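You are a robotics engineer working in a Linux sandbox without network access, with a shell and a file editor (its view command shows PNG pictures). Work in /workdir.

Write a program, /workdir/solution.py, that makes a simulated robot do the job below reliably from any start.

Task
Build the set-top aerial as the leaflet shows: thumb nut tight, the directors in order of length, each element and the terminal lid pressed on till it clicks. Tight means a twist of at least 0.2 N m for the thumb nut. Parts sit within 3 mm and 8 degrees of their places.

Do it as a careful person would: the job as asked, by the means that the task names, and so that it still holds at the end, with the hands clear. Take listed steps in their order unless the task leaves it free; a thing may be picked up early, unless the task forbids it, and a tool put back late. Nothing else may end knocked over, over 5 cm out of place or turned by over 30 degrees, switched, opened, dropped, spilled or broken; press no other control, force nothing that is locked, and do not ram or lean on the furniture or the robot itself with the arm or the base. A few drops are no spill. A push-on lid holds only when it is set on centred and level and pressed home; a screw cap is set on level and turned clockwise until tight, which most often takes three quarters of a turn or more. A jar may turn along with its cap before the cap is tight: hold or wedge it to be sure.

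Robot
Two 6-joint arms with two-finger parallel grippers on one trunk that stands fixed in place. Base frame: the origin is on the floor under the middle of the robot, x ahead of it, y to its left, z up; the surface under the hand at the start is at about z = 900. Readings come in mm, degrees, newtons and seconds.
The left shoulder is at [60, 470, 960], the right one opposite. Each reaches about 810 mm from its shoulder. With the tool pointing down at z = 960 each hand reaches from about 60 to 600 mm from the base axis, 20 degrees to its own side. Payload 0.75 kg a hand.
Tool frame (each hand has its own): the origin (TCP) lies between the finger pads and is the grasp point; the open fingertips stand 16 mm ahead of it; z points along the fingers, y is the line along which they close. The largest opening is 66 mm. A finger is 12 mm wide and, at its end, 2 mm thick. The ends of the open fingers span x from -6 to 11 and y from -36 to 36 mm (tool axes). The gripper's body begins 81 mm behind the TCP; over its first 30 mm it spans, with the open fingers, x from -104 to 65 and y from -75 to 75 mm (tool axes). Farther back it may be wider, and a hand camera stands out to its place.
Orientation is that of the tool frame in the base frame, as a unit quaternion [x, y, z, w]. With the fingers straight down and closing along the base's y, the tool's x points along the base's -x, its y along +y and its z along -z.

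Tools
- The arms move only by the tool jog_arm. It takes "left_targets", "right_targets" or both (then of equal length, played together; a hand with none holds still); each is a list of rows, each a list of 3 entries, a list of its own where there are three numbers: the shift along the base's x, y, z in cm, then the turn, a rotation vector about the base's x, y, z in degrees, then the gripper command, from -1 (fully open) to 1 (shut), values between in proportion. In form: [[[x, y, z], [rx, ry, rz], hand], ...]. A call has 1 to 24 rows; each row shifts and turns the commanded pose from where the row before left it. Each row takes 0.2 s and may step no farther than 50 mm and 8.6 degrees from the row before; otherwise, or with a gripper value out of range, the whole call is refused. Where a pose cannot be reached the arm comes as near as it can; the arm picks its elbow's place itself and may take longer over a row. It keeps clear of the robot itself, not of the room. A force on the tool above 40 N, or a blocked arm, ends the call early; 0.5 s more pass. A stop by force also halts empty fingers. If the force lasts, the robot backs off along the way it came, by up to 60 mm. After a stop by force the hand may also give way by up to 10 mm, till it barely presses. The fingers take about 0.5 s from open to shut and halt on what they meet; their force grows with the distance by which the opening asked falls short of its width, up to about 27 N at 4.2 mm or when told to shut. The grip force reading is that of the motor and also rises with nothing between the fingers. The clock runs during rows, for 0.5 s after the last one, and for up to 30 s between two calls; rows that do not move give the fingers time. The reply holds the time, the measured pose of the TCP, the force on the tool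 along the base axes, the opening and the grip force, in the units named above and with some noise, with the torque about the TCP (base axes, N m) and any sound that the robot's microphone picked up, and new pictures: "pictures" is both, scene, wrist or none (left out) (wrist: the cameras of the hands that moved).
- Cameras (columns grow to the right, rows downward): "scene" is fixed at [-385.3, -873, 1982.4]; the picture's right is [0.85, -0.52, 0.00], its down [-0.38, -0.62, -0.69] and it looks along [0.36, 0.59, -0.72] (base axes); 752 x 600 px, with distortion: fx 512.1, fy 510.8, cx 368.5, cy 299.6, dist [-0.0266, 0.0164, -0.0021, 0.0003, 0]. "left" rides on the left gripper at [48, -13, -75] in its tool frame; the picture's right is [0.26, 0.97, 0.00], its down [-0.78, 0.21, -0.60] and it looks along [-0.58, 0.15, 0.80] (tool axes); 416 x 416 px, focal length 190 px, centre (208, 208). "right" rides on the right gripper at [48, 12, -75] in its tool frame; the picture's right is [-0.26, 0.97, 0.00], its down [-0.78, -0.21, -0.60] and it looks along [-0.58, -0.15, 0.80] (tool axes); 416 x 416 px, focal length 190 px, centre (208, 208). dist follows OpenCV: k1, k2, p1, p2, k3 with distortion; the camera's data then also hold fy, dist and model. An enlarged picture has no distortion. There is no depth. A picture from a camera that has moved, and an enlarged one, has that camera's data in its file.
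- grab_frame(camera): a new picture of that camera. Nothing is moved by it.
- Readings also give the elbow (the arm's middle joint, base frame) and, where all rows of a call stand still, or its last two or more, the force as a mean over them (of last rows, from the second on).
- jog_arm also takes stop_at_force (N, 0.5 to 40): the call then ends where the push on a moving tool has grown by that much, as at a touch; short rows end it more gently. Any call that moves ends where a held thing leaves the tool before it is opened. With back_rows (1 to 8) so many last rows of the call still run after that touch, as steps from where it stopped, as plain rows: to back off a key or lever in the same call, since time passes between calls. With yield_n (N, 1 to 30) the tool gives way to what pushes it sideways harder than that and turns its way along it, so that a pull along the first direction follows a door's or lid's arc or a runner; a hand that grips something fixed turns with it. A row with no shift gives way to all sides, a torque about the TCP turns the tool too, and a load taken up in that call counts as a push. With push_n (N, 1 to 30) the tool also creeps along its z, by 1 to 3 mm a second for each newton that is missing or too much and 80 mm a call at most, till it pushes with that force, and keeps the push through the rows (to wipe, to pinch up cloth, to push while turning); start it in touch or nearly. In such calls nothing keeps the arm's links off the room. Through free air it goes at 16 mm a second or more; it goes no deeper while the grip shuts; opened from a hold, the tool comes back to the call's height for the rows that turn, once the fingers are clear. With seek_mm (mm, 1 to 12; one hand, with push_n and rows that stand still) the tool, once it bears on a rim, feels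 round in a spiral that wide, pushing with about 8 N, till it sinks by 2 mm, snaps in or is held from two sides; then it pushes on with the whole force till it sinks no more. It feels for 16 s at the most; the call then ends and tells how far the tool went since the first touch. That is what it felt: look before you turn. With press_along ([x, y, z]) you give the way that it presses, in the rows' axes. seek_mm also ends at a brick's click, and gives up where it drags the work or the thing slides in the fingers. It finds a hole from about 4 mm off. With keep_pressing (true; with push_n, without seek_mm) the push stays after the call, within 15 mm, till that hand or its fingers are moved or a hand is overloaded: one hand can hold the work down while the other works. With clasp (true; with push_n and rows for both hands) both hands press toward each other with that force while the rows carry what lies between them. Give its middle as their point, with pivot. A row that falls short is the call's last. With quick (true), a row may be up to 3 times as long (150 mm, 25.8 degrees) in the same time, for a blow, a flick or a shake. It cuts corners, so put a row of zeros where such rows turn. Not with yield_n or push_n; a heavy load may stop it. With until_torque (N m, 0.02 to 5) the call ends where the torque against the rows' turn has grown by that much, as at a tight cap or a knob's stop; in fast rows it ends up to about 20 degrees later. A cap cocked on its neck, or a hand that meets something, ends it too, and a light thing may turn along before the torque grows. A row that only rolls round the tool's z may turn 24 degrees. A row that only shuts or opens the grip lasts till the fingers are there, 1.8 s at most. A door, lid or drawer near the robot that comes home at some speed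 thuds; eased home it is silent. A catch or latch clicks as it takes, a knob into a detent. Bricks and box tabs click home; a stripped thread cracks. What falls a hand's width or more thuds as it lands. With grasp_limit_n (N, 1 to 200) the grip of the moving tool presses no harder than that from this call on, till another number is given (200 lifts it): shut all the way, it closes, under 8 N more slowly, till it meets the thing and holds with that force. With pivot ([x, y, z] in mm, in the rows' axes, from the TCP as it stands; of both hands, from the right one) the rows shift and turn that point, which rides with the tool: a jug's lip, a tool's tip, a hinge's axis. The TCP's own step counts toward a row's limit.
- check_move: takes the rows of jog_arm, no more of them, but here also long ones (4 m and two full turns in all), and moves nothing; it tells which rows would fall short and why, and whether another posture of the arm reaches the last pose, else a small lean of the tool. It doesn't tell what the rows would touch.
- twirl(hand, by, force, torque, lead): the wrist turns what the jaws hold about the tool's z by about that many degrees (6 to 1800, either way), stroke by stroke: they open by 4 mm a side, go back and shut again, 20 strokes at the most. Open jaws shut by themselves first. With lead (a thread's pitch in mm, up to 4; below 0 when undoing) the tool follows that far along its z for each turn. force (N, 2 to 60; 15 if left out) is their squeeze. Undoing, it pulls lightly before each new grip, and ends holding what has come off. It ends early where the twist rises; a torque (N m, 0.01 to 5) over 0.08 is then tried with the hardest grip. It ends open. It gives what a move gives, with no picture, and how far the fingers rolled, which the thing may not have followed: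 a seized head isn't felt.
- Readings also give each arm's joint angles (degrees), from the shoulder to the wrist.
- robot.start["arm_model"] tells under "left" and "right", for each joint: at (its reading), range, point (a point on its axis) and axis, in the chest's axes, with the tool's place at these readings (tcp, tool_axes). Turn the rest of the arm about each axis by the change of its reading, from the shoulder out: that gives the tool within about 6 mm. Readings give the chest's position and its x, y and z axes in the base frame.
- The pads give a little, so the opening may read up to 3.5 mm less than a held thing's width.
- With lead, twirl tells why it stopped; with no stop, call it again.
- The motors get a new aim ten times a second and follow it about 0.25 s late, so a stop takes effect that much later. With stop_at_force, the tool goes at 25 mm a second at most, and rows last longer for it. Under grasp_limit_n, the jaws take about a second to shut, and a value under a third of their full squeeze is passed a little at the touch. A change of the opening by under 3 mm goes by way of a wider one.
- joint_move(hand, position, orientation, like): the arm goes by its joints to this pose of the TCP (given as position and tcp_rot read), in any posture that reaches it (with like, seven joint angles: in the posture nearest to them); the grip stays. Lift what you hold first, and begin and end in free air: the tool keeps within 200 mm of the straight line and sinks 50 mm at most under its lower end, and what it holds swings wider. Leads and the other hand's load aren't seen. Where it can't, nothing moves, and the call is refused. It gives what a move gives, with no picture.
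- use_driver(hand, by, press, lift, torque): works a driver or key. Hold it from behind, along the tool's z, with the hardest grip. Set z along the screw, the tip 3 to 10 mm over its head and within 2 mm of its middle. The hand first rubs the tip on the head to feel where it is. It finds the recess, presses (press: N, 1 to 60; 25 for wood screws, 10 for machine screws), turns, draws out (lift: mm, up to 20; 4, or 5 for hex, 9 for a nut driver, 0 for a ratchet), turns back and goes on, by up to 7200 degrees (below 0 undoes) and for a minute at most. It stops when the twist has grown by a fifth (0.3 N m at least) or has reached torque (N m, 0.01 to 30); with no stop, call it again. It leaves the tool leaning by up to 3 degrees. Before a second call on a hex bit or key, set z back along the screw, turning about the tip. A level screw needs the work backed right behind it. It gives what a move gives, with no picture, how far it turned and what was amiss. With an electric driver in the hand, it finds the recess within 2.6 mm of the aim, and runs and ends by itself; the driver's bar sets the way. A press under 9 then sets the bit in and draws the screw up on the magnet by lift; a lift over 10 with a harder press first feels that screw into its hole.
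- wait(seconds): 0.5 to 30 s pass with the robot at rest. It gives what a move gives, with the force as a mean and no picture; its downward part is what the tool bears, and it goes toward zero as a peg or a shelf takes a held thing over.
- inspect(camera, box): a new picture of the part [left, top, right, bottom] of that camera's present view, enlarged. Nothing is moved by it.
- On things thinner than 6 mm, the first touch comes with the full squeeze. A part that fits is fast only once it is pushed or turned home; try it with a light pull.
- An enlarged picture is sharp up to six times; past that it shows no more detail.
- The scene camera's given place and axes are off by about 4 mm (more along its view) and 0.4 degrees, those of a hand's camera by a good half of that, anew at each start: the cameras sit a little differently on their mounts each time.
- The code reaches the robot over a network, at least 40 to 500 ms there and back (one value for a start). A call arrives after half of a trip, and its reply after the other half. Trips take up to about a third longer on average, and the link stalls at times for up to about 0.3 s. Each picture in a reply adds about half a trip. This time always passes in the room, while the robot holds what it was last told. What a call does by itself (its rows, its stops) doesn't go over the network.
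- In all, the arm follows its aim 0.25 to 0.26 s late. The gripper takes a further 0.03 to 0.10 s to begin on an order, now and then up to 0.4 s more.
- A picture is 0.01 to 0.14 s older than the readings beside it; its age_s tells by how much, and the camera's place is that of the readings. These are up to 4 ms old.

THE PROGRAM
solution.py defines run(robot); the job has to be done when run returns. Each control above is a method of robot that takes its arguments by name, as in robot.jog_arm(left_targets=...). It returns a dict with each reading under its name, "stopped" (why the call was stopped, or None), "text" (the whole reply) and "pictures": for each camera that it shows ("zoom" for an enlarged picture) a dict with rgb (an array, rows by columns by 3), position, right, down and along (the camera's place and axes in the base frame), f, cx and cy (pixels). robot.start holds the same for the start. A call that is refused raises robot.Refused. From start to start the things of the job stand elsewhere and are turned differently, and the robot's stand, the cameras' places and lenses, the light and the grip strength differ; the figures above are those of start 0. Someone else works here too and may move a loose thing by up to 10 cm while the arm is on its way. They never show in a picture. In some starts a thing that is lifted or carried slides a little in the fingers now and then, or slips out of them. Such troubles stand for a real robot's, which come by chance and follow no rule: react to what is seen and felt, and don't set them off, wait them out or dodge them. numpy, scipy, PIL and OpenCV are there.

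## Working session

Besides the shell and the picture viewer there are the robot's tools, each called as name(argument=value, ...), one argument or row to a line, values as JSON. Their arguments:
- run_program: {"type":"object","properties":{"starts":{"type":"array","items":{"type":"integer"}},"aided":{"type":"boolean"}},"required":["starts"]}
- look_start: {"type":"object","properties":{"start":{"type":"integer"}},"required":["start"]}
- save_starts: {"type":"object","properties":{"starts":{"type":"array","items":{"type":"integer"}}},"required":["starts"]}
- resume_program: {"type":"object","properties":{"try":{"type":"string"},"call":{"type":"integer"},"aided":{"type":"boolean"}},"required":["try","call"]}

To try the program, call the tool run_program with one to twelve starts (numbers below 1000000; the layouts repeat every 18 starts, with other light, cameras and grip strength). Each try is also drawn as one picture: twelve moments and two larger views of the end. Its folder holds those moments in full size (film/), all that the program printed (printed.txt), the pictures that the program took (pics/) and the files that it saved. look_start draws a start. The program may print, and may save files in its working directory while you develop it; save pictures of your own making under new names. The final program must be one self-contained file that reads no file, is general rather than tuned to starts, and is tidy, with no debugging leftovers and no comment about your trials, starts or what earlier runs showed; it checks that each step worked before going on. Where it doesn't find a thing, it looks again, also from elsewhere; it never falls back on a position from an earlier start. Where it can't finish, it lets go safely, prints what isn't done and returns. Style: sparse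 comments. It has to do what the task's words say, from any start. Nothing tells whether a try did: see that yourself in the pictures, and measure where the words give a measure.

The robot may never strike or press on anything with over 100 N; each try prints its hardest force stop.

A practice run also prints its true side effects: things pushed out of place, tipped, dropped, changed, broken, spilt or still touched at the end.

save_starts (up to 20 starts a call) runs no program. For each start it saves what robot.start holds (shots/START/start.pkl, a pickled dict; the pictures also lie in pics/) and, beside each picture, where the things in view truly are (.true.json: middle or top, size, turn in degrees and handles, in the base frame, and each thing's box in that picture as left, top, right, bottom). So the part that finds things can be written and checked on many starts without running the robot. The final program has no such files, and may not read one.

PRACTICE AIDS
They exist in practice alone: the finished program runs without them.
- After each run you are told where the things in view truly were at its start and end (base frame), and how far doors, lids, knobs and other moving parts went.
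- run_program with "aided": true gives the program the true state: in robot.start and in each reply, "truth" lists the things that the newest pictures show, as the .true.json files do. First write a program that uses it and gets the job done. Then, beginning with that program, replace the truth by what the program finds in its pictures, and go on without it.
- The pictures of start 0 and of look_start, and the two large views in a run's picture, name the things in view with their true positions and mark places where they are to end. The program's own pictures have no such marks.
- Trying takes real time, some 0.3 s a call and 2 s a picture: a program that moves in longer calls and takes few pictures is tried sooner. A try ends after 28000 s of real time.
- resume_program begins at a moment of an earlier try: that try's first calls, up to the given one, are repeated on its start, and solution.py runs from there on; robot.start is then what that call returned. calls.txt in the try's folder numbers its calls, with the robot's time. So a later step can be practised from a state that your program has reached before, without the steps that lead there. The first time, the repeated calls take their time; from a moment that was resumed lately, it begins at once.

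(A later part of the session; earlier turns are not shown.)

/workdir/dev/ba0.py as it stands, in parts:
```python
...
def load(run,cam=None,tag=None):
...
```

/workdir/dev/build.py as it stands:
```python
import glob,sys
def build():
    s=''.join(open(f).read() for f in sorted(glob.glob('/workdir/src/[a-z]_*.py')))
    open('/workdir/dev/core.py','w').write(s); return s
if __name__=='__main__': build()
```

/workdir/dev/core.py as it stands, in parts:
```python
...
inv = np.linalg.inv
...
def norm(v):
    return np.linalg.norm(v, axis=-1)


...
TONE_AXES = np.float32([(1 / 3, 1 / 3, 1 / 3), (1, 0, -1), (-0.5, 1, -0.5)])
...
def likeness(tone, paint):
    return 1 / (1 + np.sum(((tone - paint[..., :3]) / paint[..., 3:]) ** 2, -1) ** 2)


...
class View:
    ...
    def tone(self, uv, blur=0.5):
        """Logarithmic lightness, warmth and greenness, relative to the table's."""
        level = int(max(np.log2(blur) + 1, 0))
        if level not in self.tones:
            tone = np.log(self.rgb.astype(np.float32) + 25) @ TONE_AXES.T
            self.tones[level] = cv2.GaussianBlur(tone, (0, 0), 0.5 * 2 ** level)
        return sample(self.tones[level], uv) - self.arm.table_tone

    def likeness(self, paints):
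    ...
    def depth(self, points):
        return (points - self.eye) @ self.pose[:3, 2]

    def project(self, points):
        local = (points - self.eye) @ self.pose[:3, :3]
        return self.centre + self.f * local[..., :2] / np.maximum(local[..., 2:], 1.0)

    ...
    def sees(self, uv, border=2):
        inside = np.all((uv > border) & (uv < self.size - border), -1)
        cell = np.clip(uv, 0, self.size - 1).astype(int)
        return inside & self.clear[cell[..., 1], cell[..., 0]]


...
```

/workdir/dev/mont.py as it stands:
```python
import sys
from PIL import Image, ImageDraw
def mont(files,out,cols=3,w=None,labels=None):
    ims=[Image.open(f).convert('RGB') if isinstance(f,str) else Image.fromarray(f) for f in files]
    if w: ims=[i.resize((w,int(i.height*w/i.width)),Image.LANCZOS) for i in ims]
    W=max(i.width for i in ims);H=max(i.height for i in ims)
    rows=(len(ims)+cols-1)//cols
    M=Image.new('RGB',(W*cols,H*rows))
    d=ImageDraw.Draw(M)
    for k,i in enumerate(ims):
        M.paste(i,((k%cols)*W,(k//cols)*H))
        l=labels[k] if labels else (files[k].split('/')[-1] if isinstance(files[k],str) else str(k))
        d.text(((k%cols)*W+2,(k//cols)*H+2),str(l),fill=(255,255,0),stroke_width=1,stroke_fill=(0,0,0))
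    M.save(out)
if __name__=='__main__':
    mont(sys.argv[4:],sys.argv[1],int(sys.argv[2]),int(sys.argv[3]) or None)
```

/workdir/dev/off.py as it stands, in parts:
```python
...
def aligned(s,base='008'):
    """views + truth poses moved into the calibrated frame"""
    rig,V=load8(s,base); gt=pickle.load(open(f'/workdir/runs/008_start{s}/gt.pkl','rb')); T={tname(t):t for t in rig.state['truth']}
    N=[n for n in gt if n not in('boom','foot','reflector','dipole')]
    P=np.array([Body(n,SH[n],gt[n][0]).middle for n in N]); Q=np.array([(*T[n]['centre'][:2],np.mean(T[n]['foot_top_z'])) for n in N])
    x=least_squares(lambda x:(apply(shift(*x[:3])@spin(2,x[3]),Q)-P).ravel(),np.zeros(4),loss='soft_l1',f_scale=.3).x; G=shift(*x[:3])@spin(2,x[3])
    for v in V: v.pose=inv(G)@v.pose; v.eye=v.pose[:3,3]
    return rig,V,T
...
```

View /workdir/start0/pics/000_scene.png

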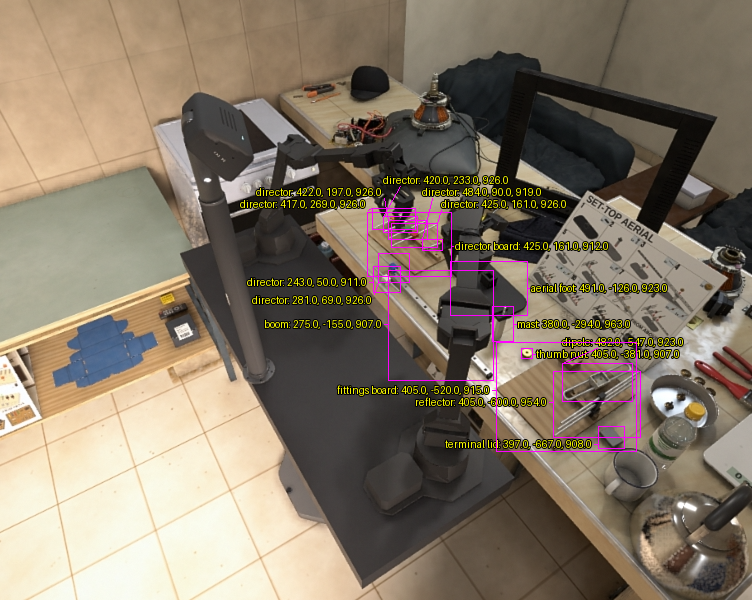

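```bash
cd /workdir && cat dev/lay.py && python - <<'E'
import pickle
for s in range(18):
    st=pickle.load(open(f'shots/{s}/start.pkl','rb'))
    import json,glob
    T=json.load(open(glob.glob(f'shots/{s}/pics/*scene*.true.json')[0]))
    if isinstance(T,dict): T=T.get('things',T)
    if s==0: print(T[0], st.keys())
    o=[]
    for t in T:
        n=t['name']; n={'director':'d%d'%((188-max(t['size']))/9),'director board':'DB','fittings board':'FB','aerial foot':'foot','thumb nut':'nut','terminal lid':'lid','reflector':'refl'}.get(n,n)
        o.append(f"{n}({t['centre'][0]:.0f},{t['centre'][1]:.0f},{t['centre'][2]-900:.0f} y{t['yaw']:.0f}"+(f" t{t['tilt']:.0f}" if t['tilt']>2 else '')+')')
    print(s,' '.join(sorted(o)))
E
```

```text
from off import *
import json
COL=dict(red=(220,0,0),orange=(255,140,0),yellow=(220,200,0),green=(0,170,0),blue=(0,0,255),purple=(150,0,200),white=(120,200,200),foot=(60,60,60),mast=(0,0,0),boom=(130,130,130),nut=(200,150,0),reflector=(0,0,0),dipole=(255,0,255),lid=(0,120,120))
def px(p): return (np.c_[850-p[:,1],820-p[:,0]]*.33).astype(np.int32)
ims=[]
for s in range(18):
    im=np.full((235,560,3),255,np.uint8); T={}
    for f in glob.glob(f'shots/{s}/pics/*.true.json'):
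        for t in json.load(open(f))['things']: T[tname(t)]=t
    for sg in(-1,1): cv2.circle(im,tuple(px(np.array([[60,470*sg]]))[0]),int(520*.33),(200,200,255))
    d=np.array(T['boom']['centre'][:2])-(275,-155)
    cv2.line(im,*px(np.array([[220+d[0],850],[220+d[0],-850]])),(150,100,50))
    for c,r in(((440,-755),32),((320,-755),42),((328,-905),90)): cv2.circle(im,tuple(px((c+d)[None])[0]),int(r*.33),(0,200,200))
    cv2.polylines(im,[px(frame(193,420,0)[:,:2]+(711,-390)+d)],1,(0,200,200))
    for n,t in T.items():
        P=apply(shift(*t['centre'])@spin(2,t['yaw']),frame(*(t['size'][:2] if n not in DIRECTORS else (5,max(t['size']))),0))
        cv2.polylines(im,[px(P)],1,COL.get(n,(200,170,120)),1+(t['tilt']>30))
    ims.append(im)
mont(ims,'tmp/a.png',3)
{'name': 'aerial foot', 'centre': [491.0, -126.0, 923.0], 'size': [260.0, 124.0, 46.0], 'yaw': -93.0, 'tilt': 0, 'foot_top_z': [900.0, 946.0], 'box': [450, 261, 527, 315]} dict_keys(['stopped', 'text', 'time', 'left_position', 'left_tcp_rot', 'left_contact_force', 'left_moment', 'left_width', 'left_gripper_force', 'left_joint angles', 'left_elbow', 'right_position', 'right_tcp_rot', 'right_contact_force', 'right_moment', 'right_width', 'right_gripper_force', 'right_joint angles', 'right_elbow', 'chest position', 'chest axes', 'pictures', 'arm_model'])
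0 DB(425,161,12 y-86) FB(405,-520,15 y-90) boom(275,-155,7 y-90) d0(425,161,26 y-86) d1(417,269,26 y-86) d2(484,90,19 y-85 t10) d3(422,197,26 y-86) d4(281,69,26 y3) d5(420,233,26 y-86) d6(243,50,11 y-177) dipole(482,-547,23 y-95 t10) foot(491,-126,23 y-93) lid(397,-667,8 y173) mast(380,-294,63 y172) nut(405,-381,7 y74) refl(405,-600,54 y-90)
1 DB(409,162,12 y-88) FB(405,-520,15 y-90) boom(264,-139,7 y-94) d0(409,162,26 y-88) d1(343,330,11 y-42) d2(411,90,26 y-88) d3(232,98,11 y-7 t180) d4(473,16,11 y80) d5(407,234,26 y-88) d6(410,126,26 y-88) dipole(405,-540,30 y-90) foot(460,-178,23 y-95) lid(344,-480,16 y2) mast(410,-350,11 y-169 t86) nut(324,-143,7 y48) refl(405,-600,54 y-90)
2 DB(464,356,12 y-86) FB(455,-320,15 y-90) boom(285,43,7 y-89) d0(350,44,11 y161) d1(405,537,11 y-156) d2(468,284,26 y-86) d3(461,392,26 y-86) d4(471,248,26 y-86) d5(459,427,26 y-86) d6(349,233,11 y175) dipole(455,-340,30 y-90) foot(532,41,23 y-103) lid(316,-232,16 y176) mast(517,-136,63 y33) nut(306,-306,9 y94 t11) refl(455,-400,54 y-90)
3 DB(489,241,12 y-85) boom(319,-75,7 y-90) d0(489,241,26 y-85) d1(326,213,11 y170 t11) d2(495,169,26 y-85) d3(485,277,26 y-85) d4(445,418,11 y-77) d5(482,313,26 y-85) d6(372,5,12 y-24) dipole(431,-494,30 y-89) foot(512,-100,23 y-93) lid(521,-290,8 y96) mast(445,-434,71 y30) nut(417,-335,7 y-131) refl(431,-554,54 y-89)
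4 DB(420,220,12 y-90) boom(274,-101,7 y-90) d0(420,220,26 y-90) d1(420,328,26 y-90) d2(420,148,26 y-90) d3(277,206,11 y-14) d4(458,104,19 y-98 t10) d5(402,424,11 y66) d6(307,31,11 y-55 t9) dipole(383,-466,24 y89 t18) flat screwdriver(677,287,12 y32) foot(455,-132,23 y176) lid(408,-399,16 y180) mast(461,-329,63 y-87) nut(474,-271,7 y-20) refl(405,-550,54 y-90)
5 DB(530,346,12 y-89) FB(532,-354,15 y-92) boom(361,115,7 y-87) d0(530,346,26 y-89) d1(543,152,11 y108) d2(504,296,19 y-86 t10) d3(529,382,26 y-89) d4(533,238,26 y-89) d5(494,503,13 y40 t13) d6(338,118,9 y-168 t90) dipole(531,-374,30 y-92) foot(583,-43,23 y-114) lid(515,-285,16 y47) mast(451,-293,71 y-1) nut(386,-303,11 y143 t50) refl(529,-434,54 y-92)
6 boom(275,145,7 y-90) d0(427,477,26 y-86) d1(375,617,11 y-67) d2(255,283,11 y-3) d3(425,513,26 y-86) d4(339,292,11 y-162) d5(422,549,26 y-86) d6(338,412,19 y-81) dipole(307,-65,16 y-30 t53) foot(489,177,23 y-84) kettle lid(328,-605,137 y180) lid(440,-455,210 y-90) lid(475,-47,8 y63) mast(398,-209,71 y-24) nut(487,-364,7 y-13) refl(405,-300,54 y-90)
7 DB(420,220,12 y-90) boom(275,-105,7 y-90) d0(420,220,26 y-90) d1(420,328,26 y-90) d2(297,171,11 y-5) d3(376,414,11 y-95) d4(489,136,20 y98 t3) d5(420,292,26 y-90) d6(297,30,11 y95 t10) dipole(336,-208,15 y-2) flat screwdriver(677,287,12 y32) foot(487,-80,23 y89) lid(405,-320,8 y-114) mast(387,-614,63 y172) nut(447,-262,7 y73) refl(405,-550,54 y-90)
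8 boom(366,-134,7 y-91) d0(520,170,26 y-90) d1(520,278,26 y-90) d2(520,98,26 y-90) d3(471,355,11 y110) d4(440,52,19 y-98) d5(520,242,26 y-90) d6(520,134,26 y-90) dipole(405,-242,15 y-160 t12) enamel mug(420,-755,40 y-180) foot(561,-184,23 y95) kettle lid(428,-905,137 y180) lid(458,-511,16 y-118) lid(540,-755,210 y-90) mast(375,-510,71 y114) refl(497,-589,54 y-88)
9 DB(492,322,12 y-88) FB(455,-370,15 y-90) boom(326,33,7 y-88) d0(492,322,26 y-88) d1(424,468,11 y-171) d2(495,250,26 y-88) d3(491,358,26 y-88) d4(496,214,26 y-88) d5(333,322,11 y0 t14) d6(436,165,11 y-92) dipole(455,-390,30 y-90) foot(507,-7,23 y-89) lid(460,-178,8 y-109) mast(393,-212,63 y23) nut(306,-269,9 y-23 t11) refl(455,-450,54 y-90)
10 DB(420,170,12 y-90) FB(405,-520,15 y-90) boom(275,-155,7 y-90) d0(420,170,26 y-90) d1(420,278,26 y-90) d2(499,117,19 y100 t10) d3(377,361,11 y95) d4(296,-6,11 y-114 t84) d5(420,242,26 y-90) d6(434,1,11 y37) dipole(405,-540,30 y-90) foot(478,-240,23 y-73) lid(329,-293,8 y-76) mast(288,-651,63 y176) nut(361,-435,15 y-146) refl(405,-600,54 y-90)
11 DB(473,310,12 y-87) FB(491,-360,15 y-87) boom(325,-5,7 y-90) d0(334,263,11 y175 t10) d1(468,417,26 y-87) d2(354,62,11 y141 t10) d3(471,346,26 y-87) d4(524,209,20 y-87 t9) d5(469,381,26 y-87) d6(474,274,26 y-87) dipole(492,-380,30 y-87) foot(526,0,23 y90) lid(442,-266,16 y61) mast(524,-528,63 y125) nut(339,-308,9 y-76 t11) refl(495,-440,54 y-87)
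12 DB(477,332,12 y-93) FB(455,-370,15 y-90) boom(328,32,7 y-92) d0(477,332,26 y-93) d1(416,486,11 y-109 t14) d2(473,260,26 y-93) d3(405,162,12 y-155) d4(281,179,11 y-170 t180) d5(481,404,26 y-93) d6(533,158,11 y90) dipole(455,-390,30 y-90) foot(518,-104,23 y118) lid(357,-283,16 y152) mast(497,-310,71 y-93) nut(450,-310,15 y-90) refl(455,-450,54 y-90)
13 DB(405,321,12 y-92) FB(401,-342,15 y-82) boom(242,54,7 y-92) d0(389,520,12 y-173 t8) d1(315,458,16 y-1 t11) d2(266,258,12 y-2 t3) d3(421,130,11 y66) d4(299,42,11 y17) d5(408,393,26 y-92) d6(404,285,26 y-92) dipole(403,-362,30 y-82) foot(468,-69,23 y84) lid(309,-162,8 y-162) mast(362,-271,71 y68) nut(263,-291,15 y-126) refl(412,-422,54 y-82)
14 DB(465,217,12 y-89) boom(328,-99,7 y-90) d0(310,178,12 y-173) d1(464,325,26 y-89) d2(496,203,19 y89 t10) d3(465,253,26 y-89) d4(504,35,11 y166) d5(416,385,11 y-92) d6(439,8,11 y-9) dipole(428,-506,24 y89 t8) foot(496,-175,23 y-17) lid(452,-617,8 y7) mast(387,-321,63 y-17) nut(484,-304,7 y-93) refl(455,-550,54 y-90)
15 DB(420,320,12 y-90) boom(275,-5,7 y-90) d0(420,320,26 y-90) d1(420,428,26 y-90) d2(420,248,26 y-90) d3(420,356,26 y-90) d4(257,175,12 y-1) d5(420,392,26 y-90) d6(420,284,26 y-90) dipole(456,-217,15 y-75) foot(445,15,23 y-118) lid(440,-605,210 y-90) lid(464,-373,16 y25) mast(252,-366,63 y22) nut(232,-178,7 y-179) refl(405,-450,54 y-90)
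16 DB(420,270,12 y-90) boom(272,-50,7 y-91) d0(420,270,26 y-90) d1(420,378,26 y-90) d2(307,83,11 y2) d3(378,460,11 y94) d4(420,162,26 y-90) d5(420,342,26 y-90) d6(420,234,26 y-90) dipole(303,-175,16 y1 t90) flat screwdriver(677,337,12 y32) foot(483,-37,23 y-70) lid(386,-232,8 y-172) mast(426,-573,63 y41) nut(354,-536,7 y6) refl(405,-500,54 y-90)
17 DB(444,258,12 y-88) boom(261,-58,7 y-87) d0(444,258,26 y-88) d1(381,410,11 y-107) d2(447,186,26 y-88) d3(442,294,26 y-88) d4(448,150,26 y-88) d5(441,330,26 y-88) d6(275,254,11 y-21) dipole(363,-430,23 y-90 t8) foot(454,-45,23 y14) lid(322,-257,8 y89) lid(440,-655,210 y-90) mast(462,-554,63 y146) nut(413,-216,7 y162) refl(412,-493,54 y-88)
```

```bash
cd /workdir && rm -f tmp/a.png && export OMP_NUM_THREADS=1 && PYTHONPATH=dev python dev/lay.py && ls runs/008_start0 runs/008_start0/rec | head -60
```

```text
Traceback (most recent call last):
  File "/workdir/dev/lay.py", line 1, in <module>
    from off import *
  File "/workdir/dev/off.py", line 3, in <module>
    from core import *
  File "/workdir/dev/core.py", line 10, in <module>
    import cv2
ModuleNotFoundError: No module named 'cv2'
```

View /workdir/tmp/a.png

```text
The path /workdir/tmp/a.png does not exist. Please provide a valid path.
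```

```bash
cd /workdir && echo $PYTHONPATH && export OMP_NUM_THREADS=1 && python dev/lay.py && ls runs/008_start0 && ls runs/008_start0/rec | wc -l; df -h . | tail -1; free -m
```

```text
cal.pkl
calls.pkl
calls.txt
film
film.png
gt.pkl
log.txt
pics
printed.txt
rec
solution.py
start.pkl
tones.pkl
108
/dev/vda        252G  2.4G   79G   3% /
               total        used        free      shared  buff/cache   available
Mem:            3984         385        3527          13         296        3599
Swap:              0           0           0
```

View /workdir/tmp/a.png

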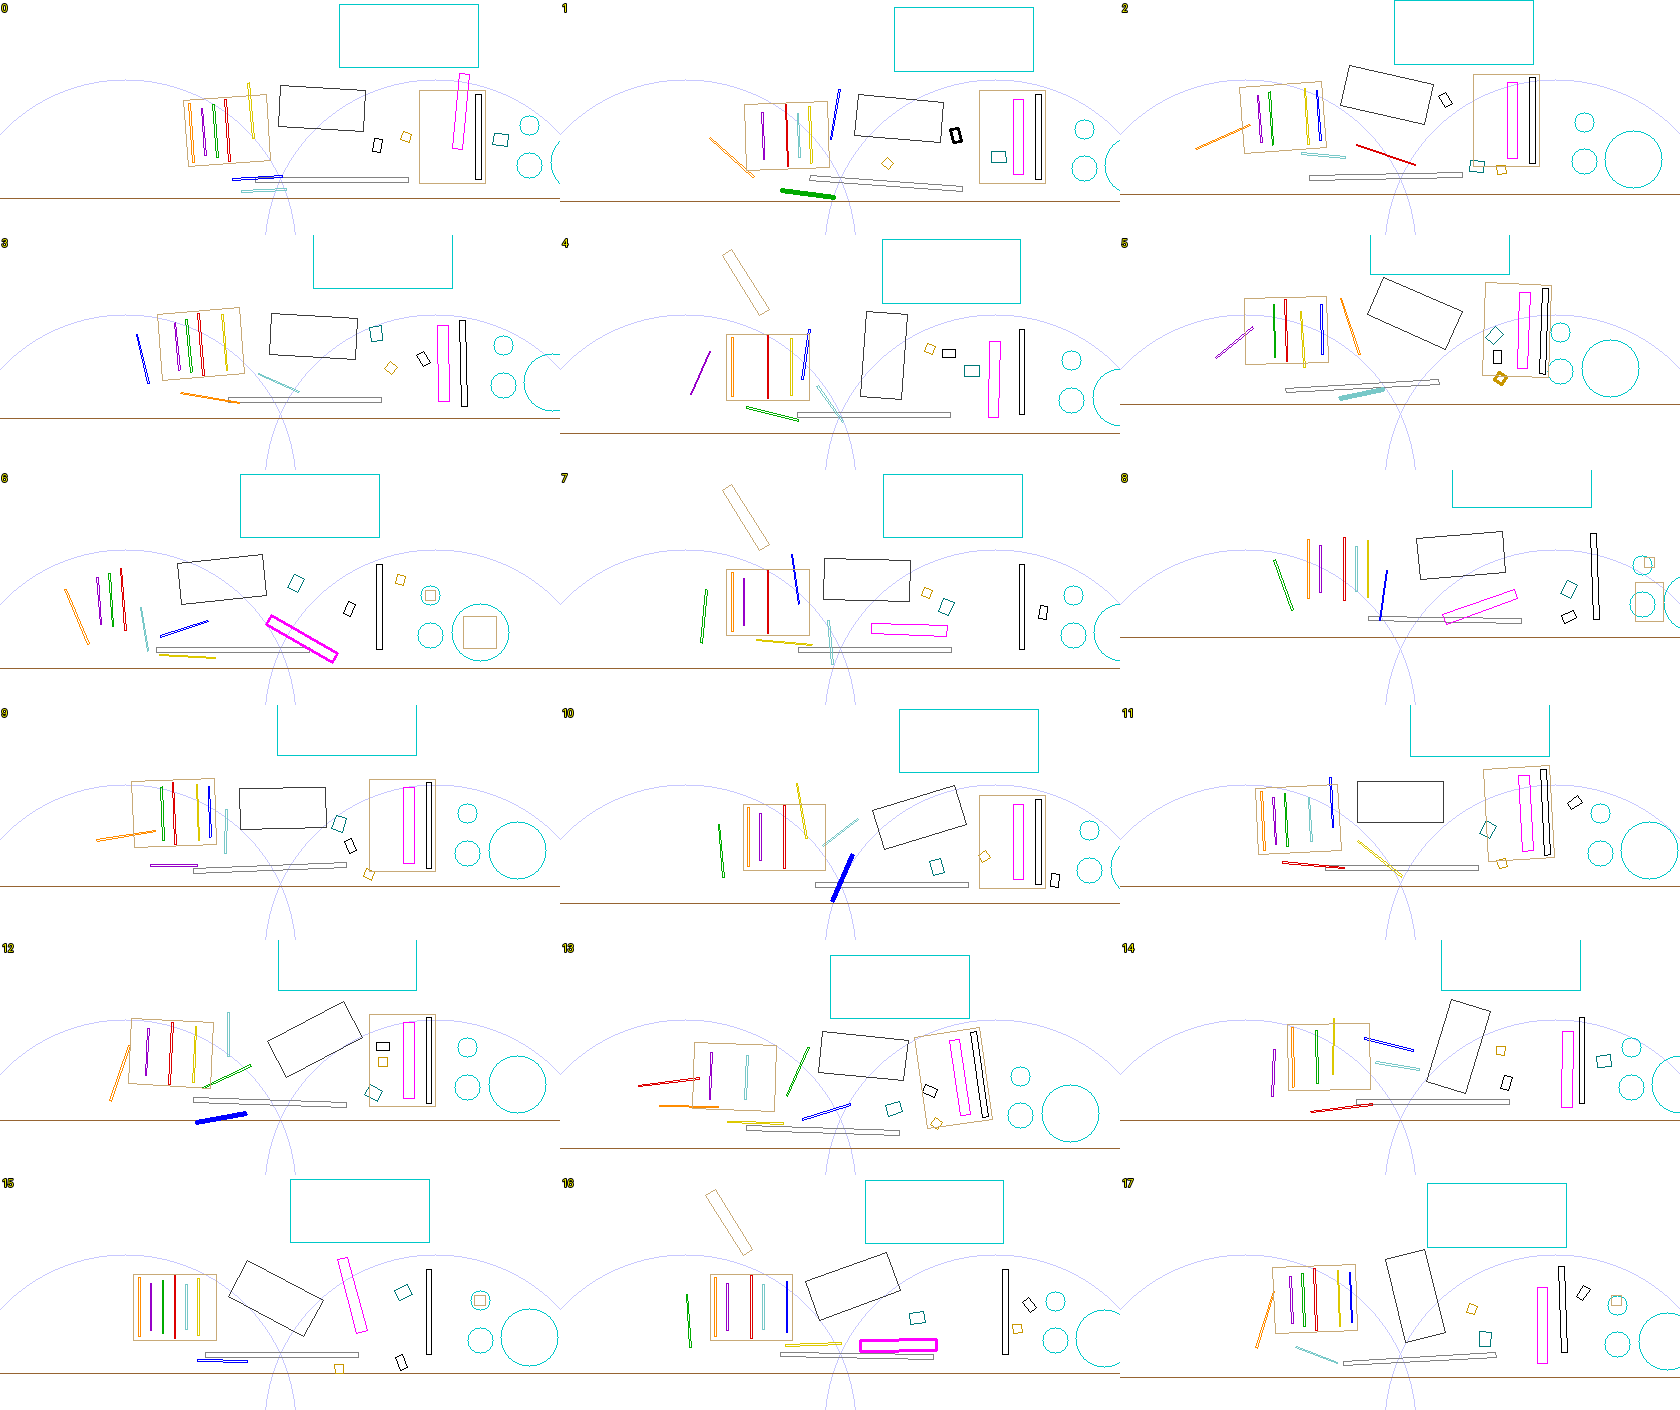

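```bash
cd /workdir && export OMP_NUM_THREADS=1 && rm -f tmp/a.png && cat > dev/t1.py <<'E'
from off import *
rig,V,T=aligned(int(sys.argv[1])); V=[v for v in V if v.f<200]; print(len(V))
mont([v.rgb for v in V[:28]][::2],'tmp/a.png',5,330)
E
python dev/t1.py 2
```

```text
26
```

View /workdir/tmp/a.png

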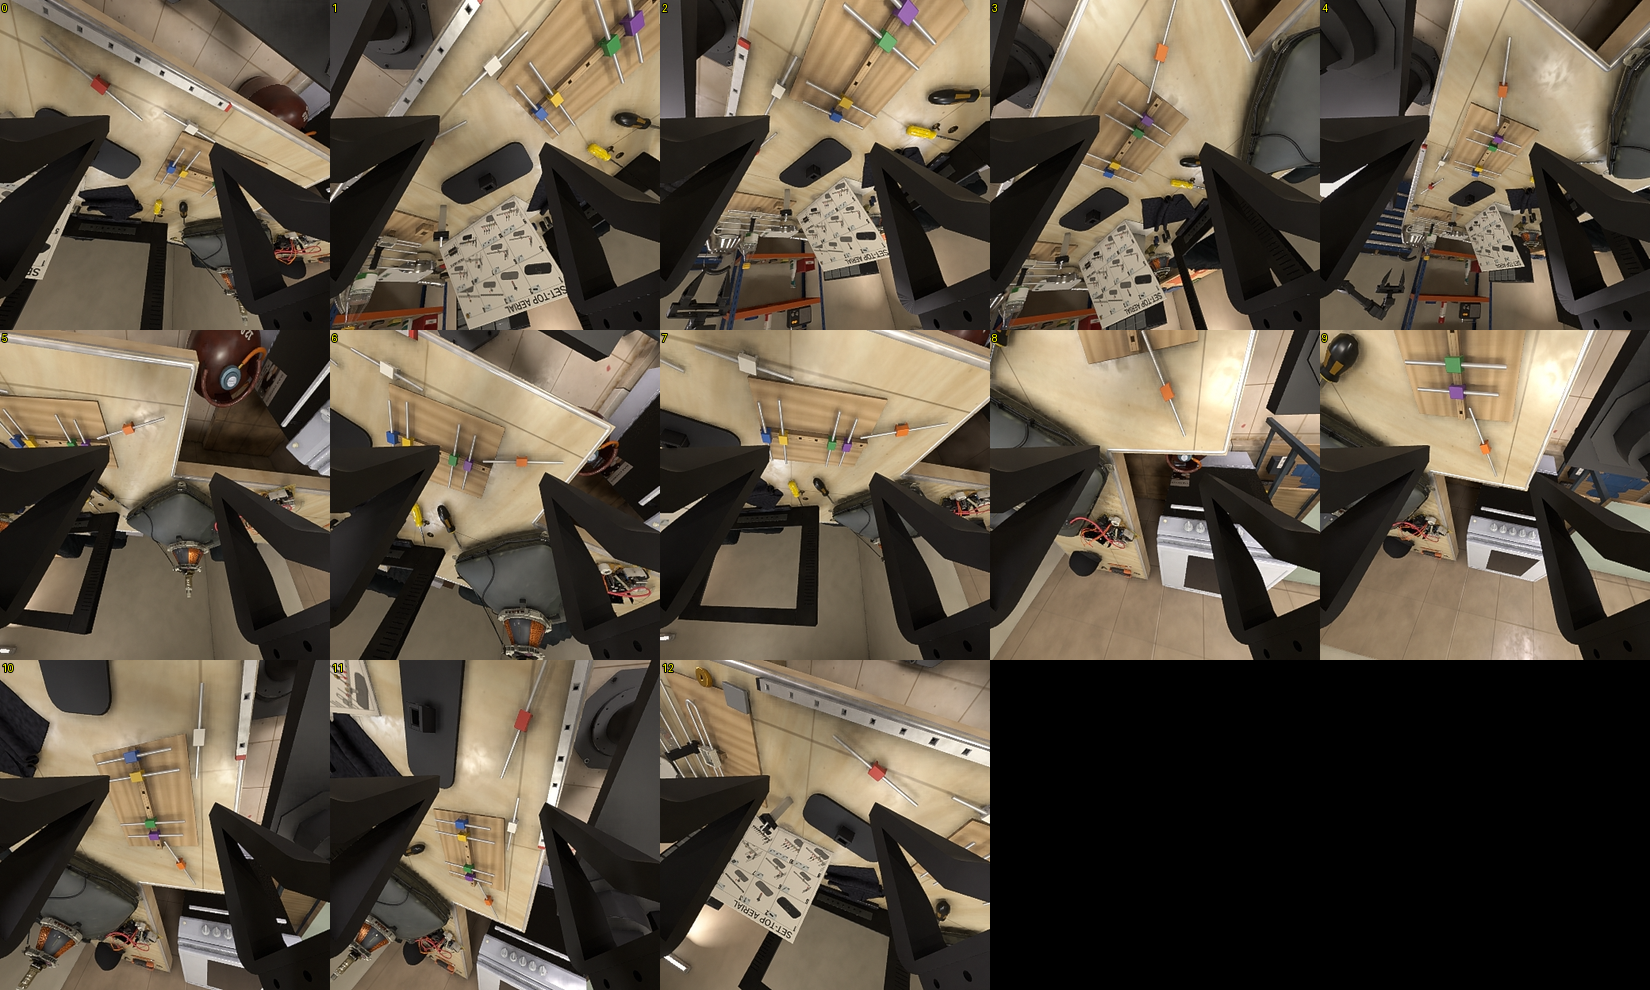

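```bash
cd /workdir && export OMP_NUM_THREADS=1 && rm -f tmp/a.png && cat > dev/t1.py <<'E'
from off import *
def mosaic(V,z,step=2):
    G=np.stack(np.meshgrid(np.arange(760,170,-step),np.arange(850,-850,-step),[z],indexing='ij'),-1)[:,:,0].astype(float)
    tones=[];W=[]
    for v in V:
        uv=v.project(G); d=norm(G-v.eye)
        tones.append(v.tone(uv)); W.append(v.sees(uv)*(v.depth(G)>20)*((v.eye[2]-z)/d)**2/d)
    tones=np.array(tones);W=np.array(W)
    o=np.argsort(tones[...,0],0); c=np.cumsum(np.take_along_axis(W,o,0),0); k=np.take_along_axis(o,(c>=c[-1]/2).argmax(0)[None],0)
    return np.take_along_axis(tones,k[...,None],0)[0]
ims=[]
for s in map(int,sys.argv[1:]):
    rig,V,T=aligned(s); V=[v for v in V if v.f<200]; t=time.time(); M=mosaic(V,912); print(time.time()-t)
    ims.append(np.clip(np.exp((M+rig.arms[0].table_tone)@inv(TONE_AXES.T))-25,0,255).astype(np.uint8))
mont(ims,'tmp/a.png',2,labels=sys.argv[1:])
E
python dev/t1.py 0 1 3 5 6 8 13 16
```

```text
1.1442556381225586
0.9298121929168701
1.0577819347381592
0.9605007171630859
1.1552038192749023
0.9609034061431885
1.10493803024292
1.0003292560577393
```

View /workdir/tmp/a.png

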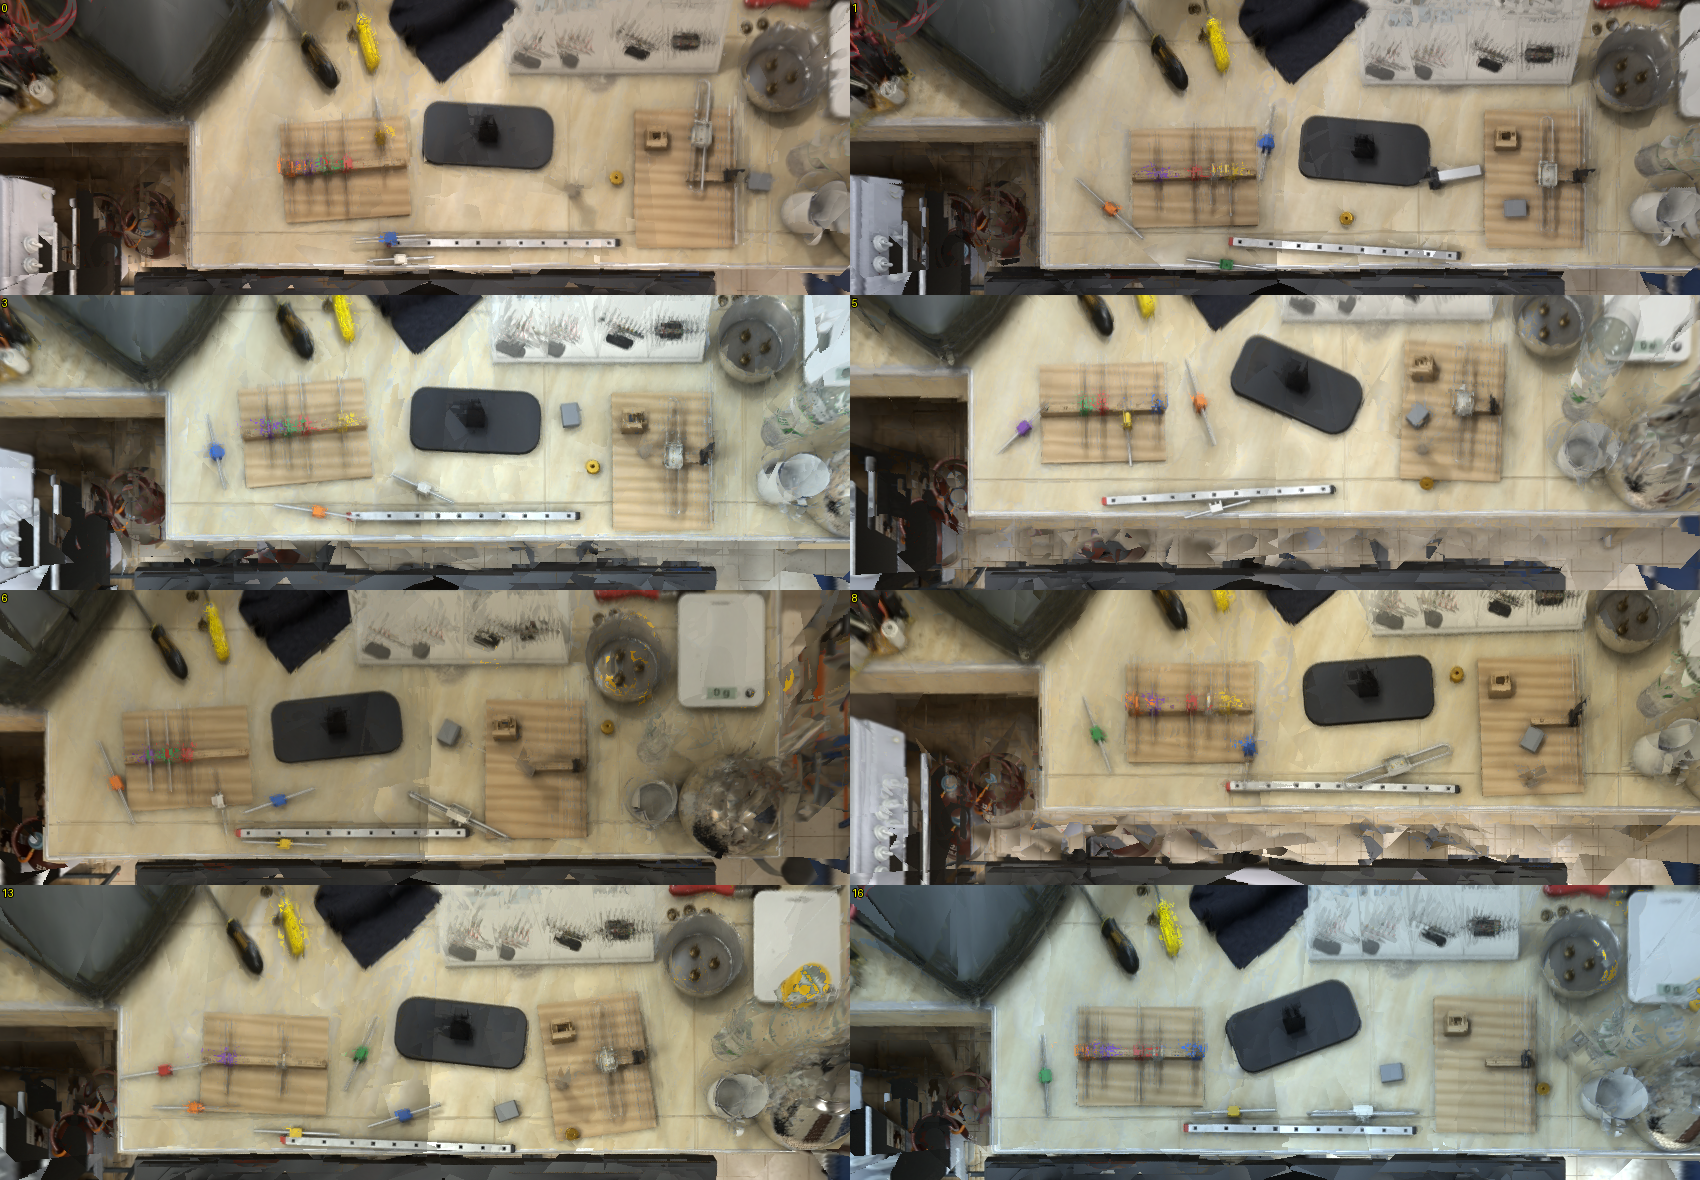

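```bash
cd /workdir && export OMP_NUM_THREADS=1 && rm -f tmp/a.png && cat > dev/t1.py <<'E'
from off import *
def stack(V,z,step=2):
    G=np.stack(np.meshgrid(np.arange(760,170,-step),np.arange(850,-850,-step),[z],indexing='ij'),-1)[:,:,0].astype(float)
    tones=[];W=[]
    for v in V:
        uv=v.project(G); d=norm(G-v.eye)
        tones.append(v.tone(uv,1)); W.append(v.sees(uv)*(v.depth(G)>20)*((v.eye[2]-z)/d)**2/d)
    return np.array(tones),np.array(W)
ims=[]
for s in map(int,sys.argv[1:]):
    rig,V,T=aligned(s); V=[v for v in V if v.f<200]; tones,W=stack(V,904)
    o=np.argsort(tones[...,0],0); c=np.cumsum(np.take_along_axis(W,o,0),0); k=np.take_along_axis(o,(c>=c[-1]/2).argmax(0)[None],0)
    M=np.take_along_axis(tones,k[...,None],0)[0]
    ims.append(np.clip(128+M*(200,800,2000),0,255).astype(np.uint8))
    L=likeness(tones,np.float32((-0.1,0.04,0,0.55,0.11,0.05))); sh=(L*W).sum(0)/(W.sum(0)+1e-9)
    ims.append(cv2.applyColorMap((sh*255).astype(np.uint8),cv2.COLORMAP_JET)[...,::-1])
mont(ims,'tmp/a.png',2)
E
python dev/t1.py 0 5 6 13
```

```text
(no output)
```

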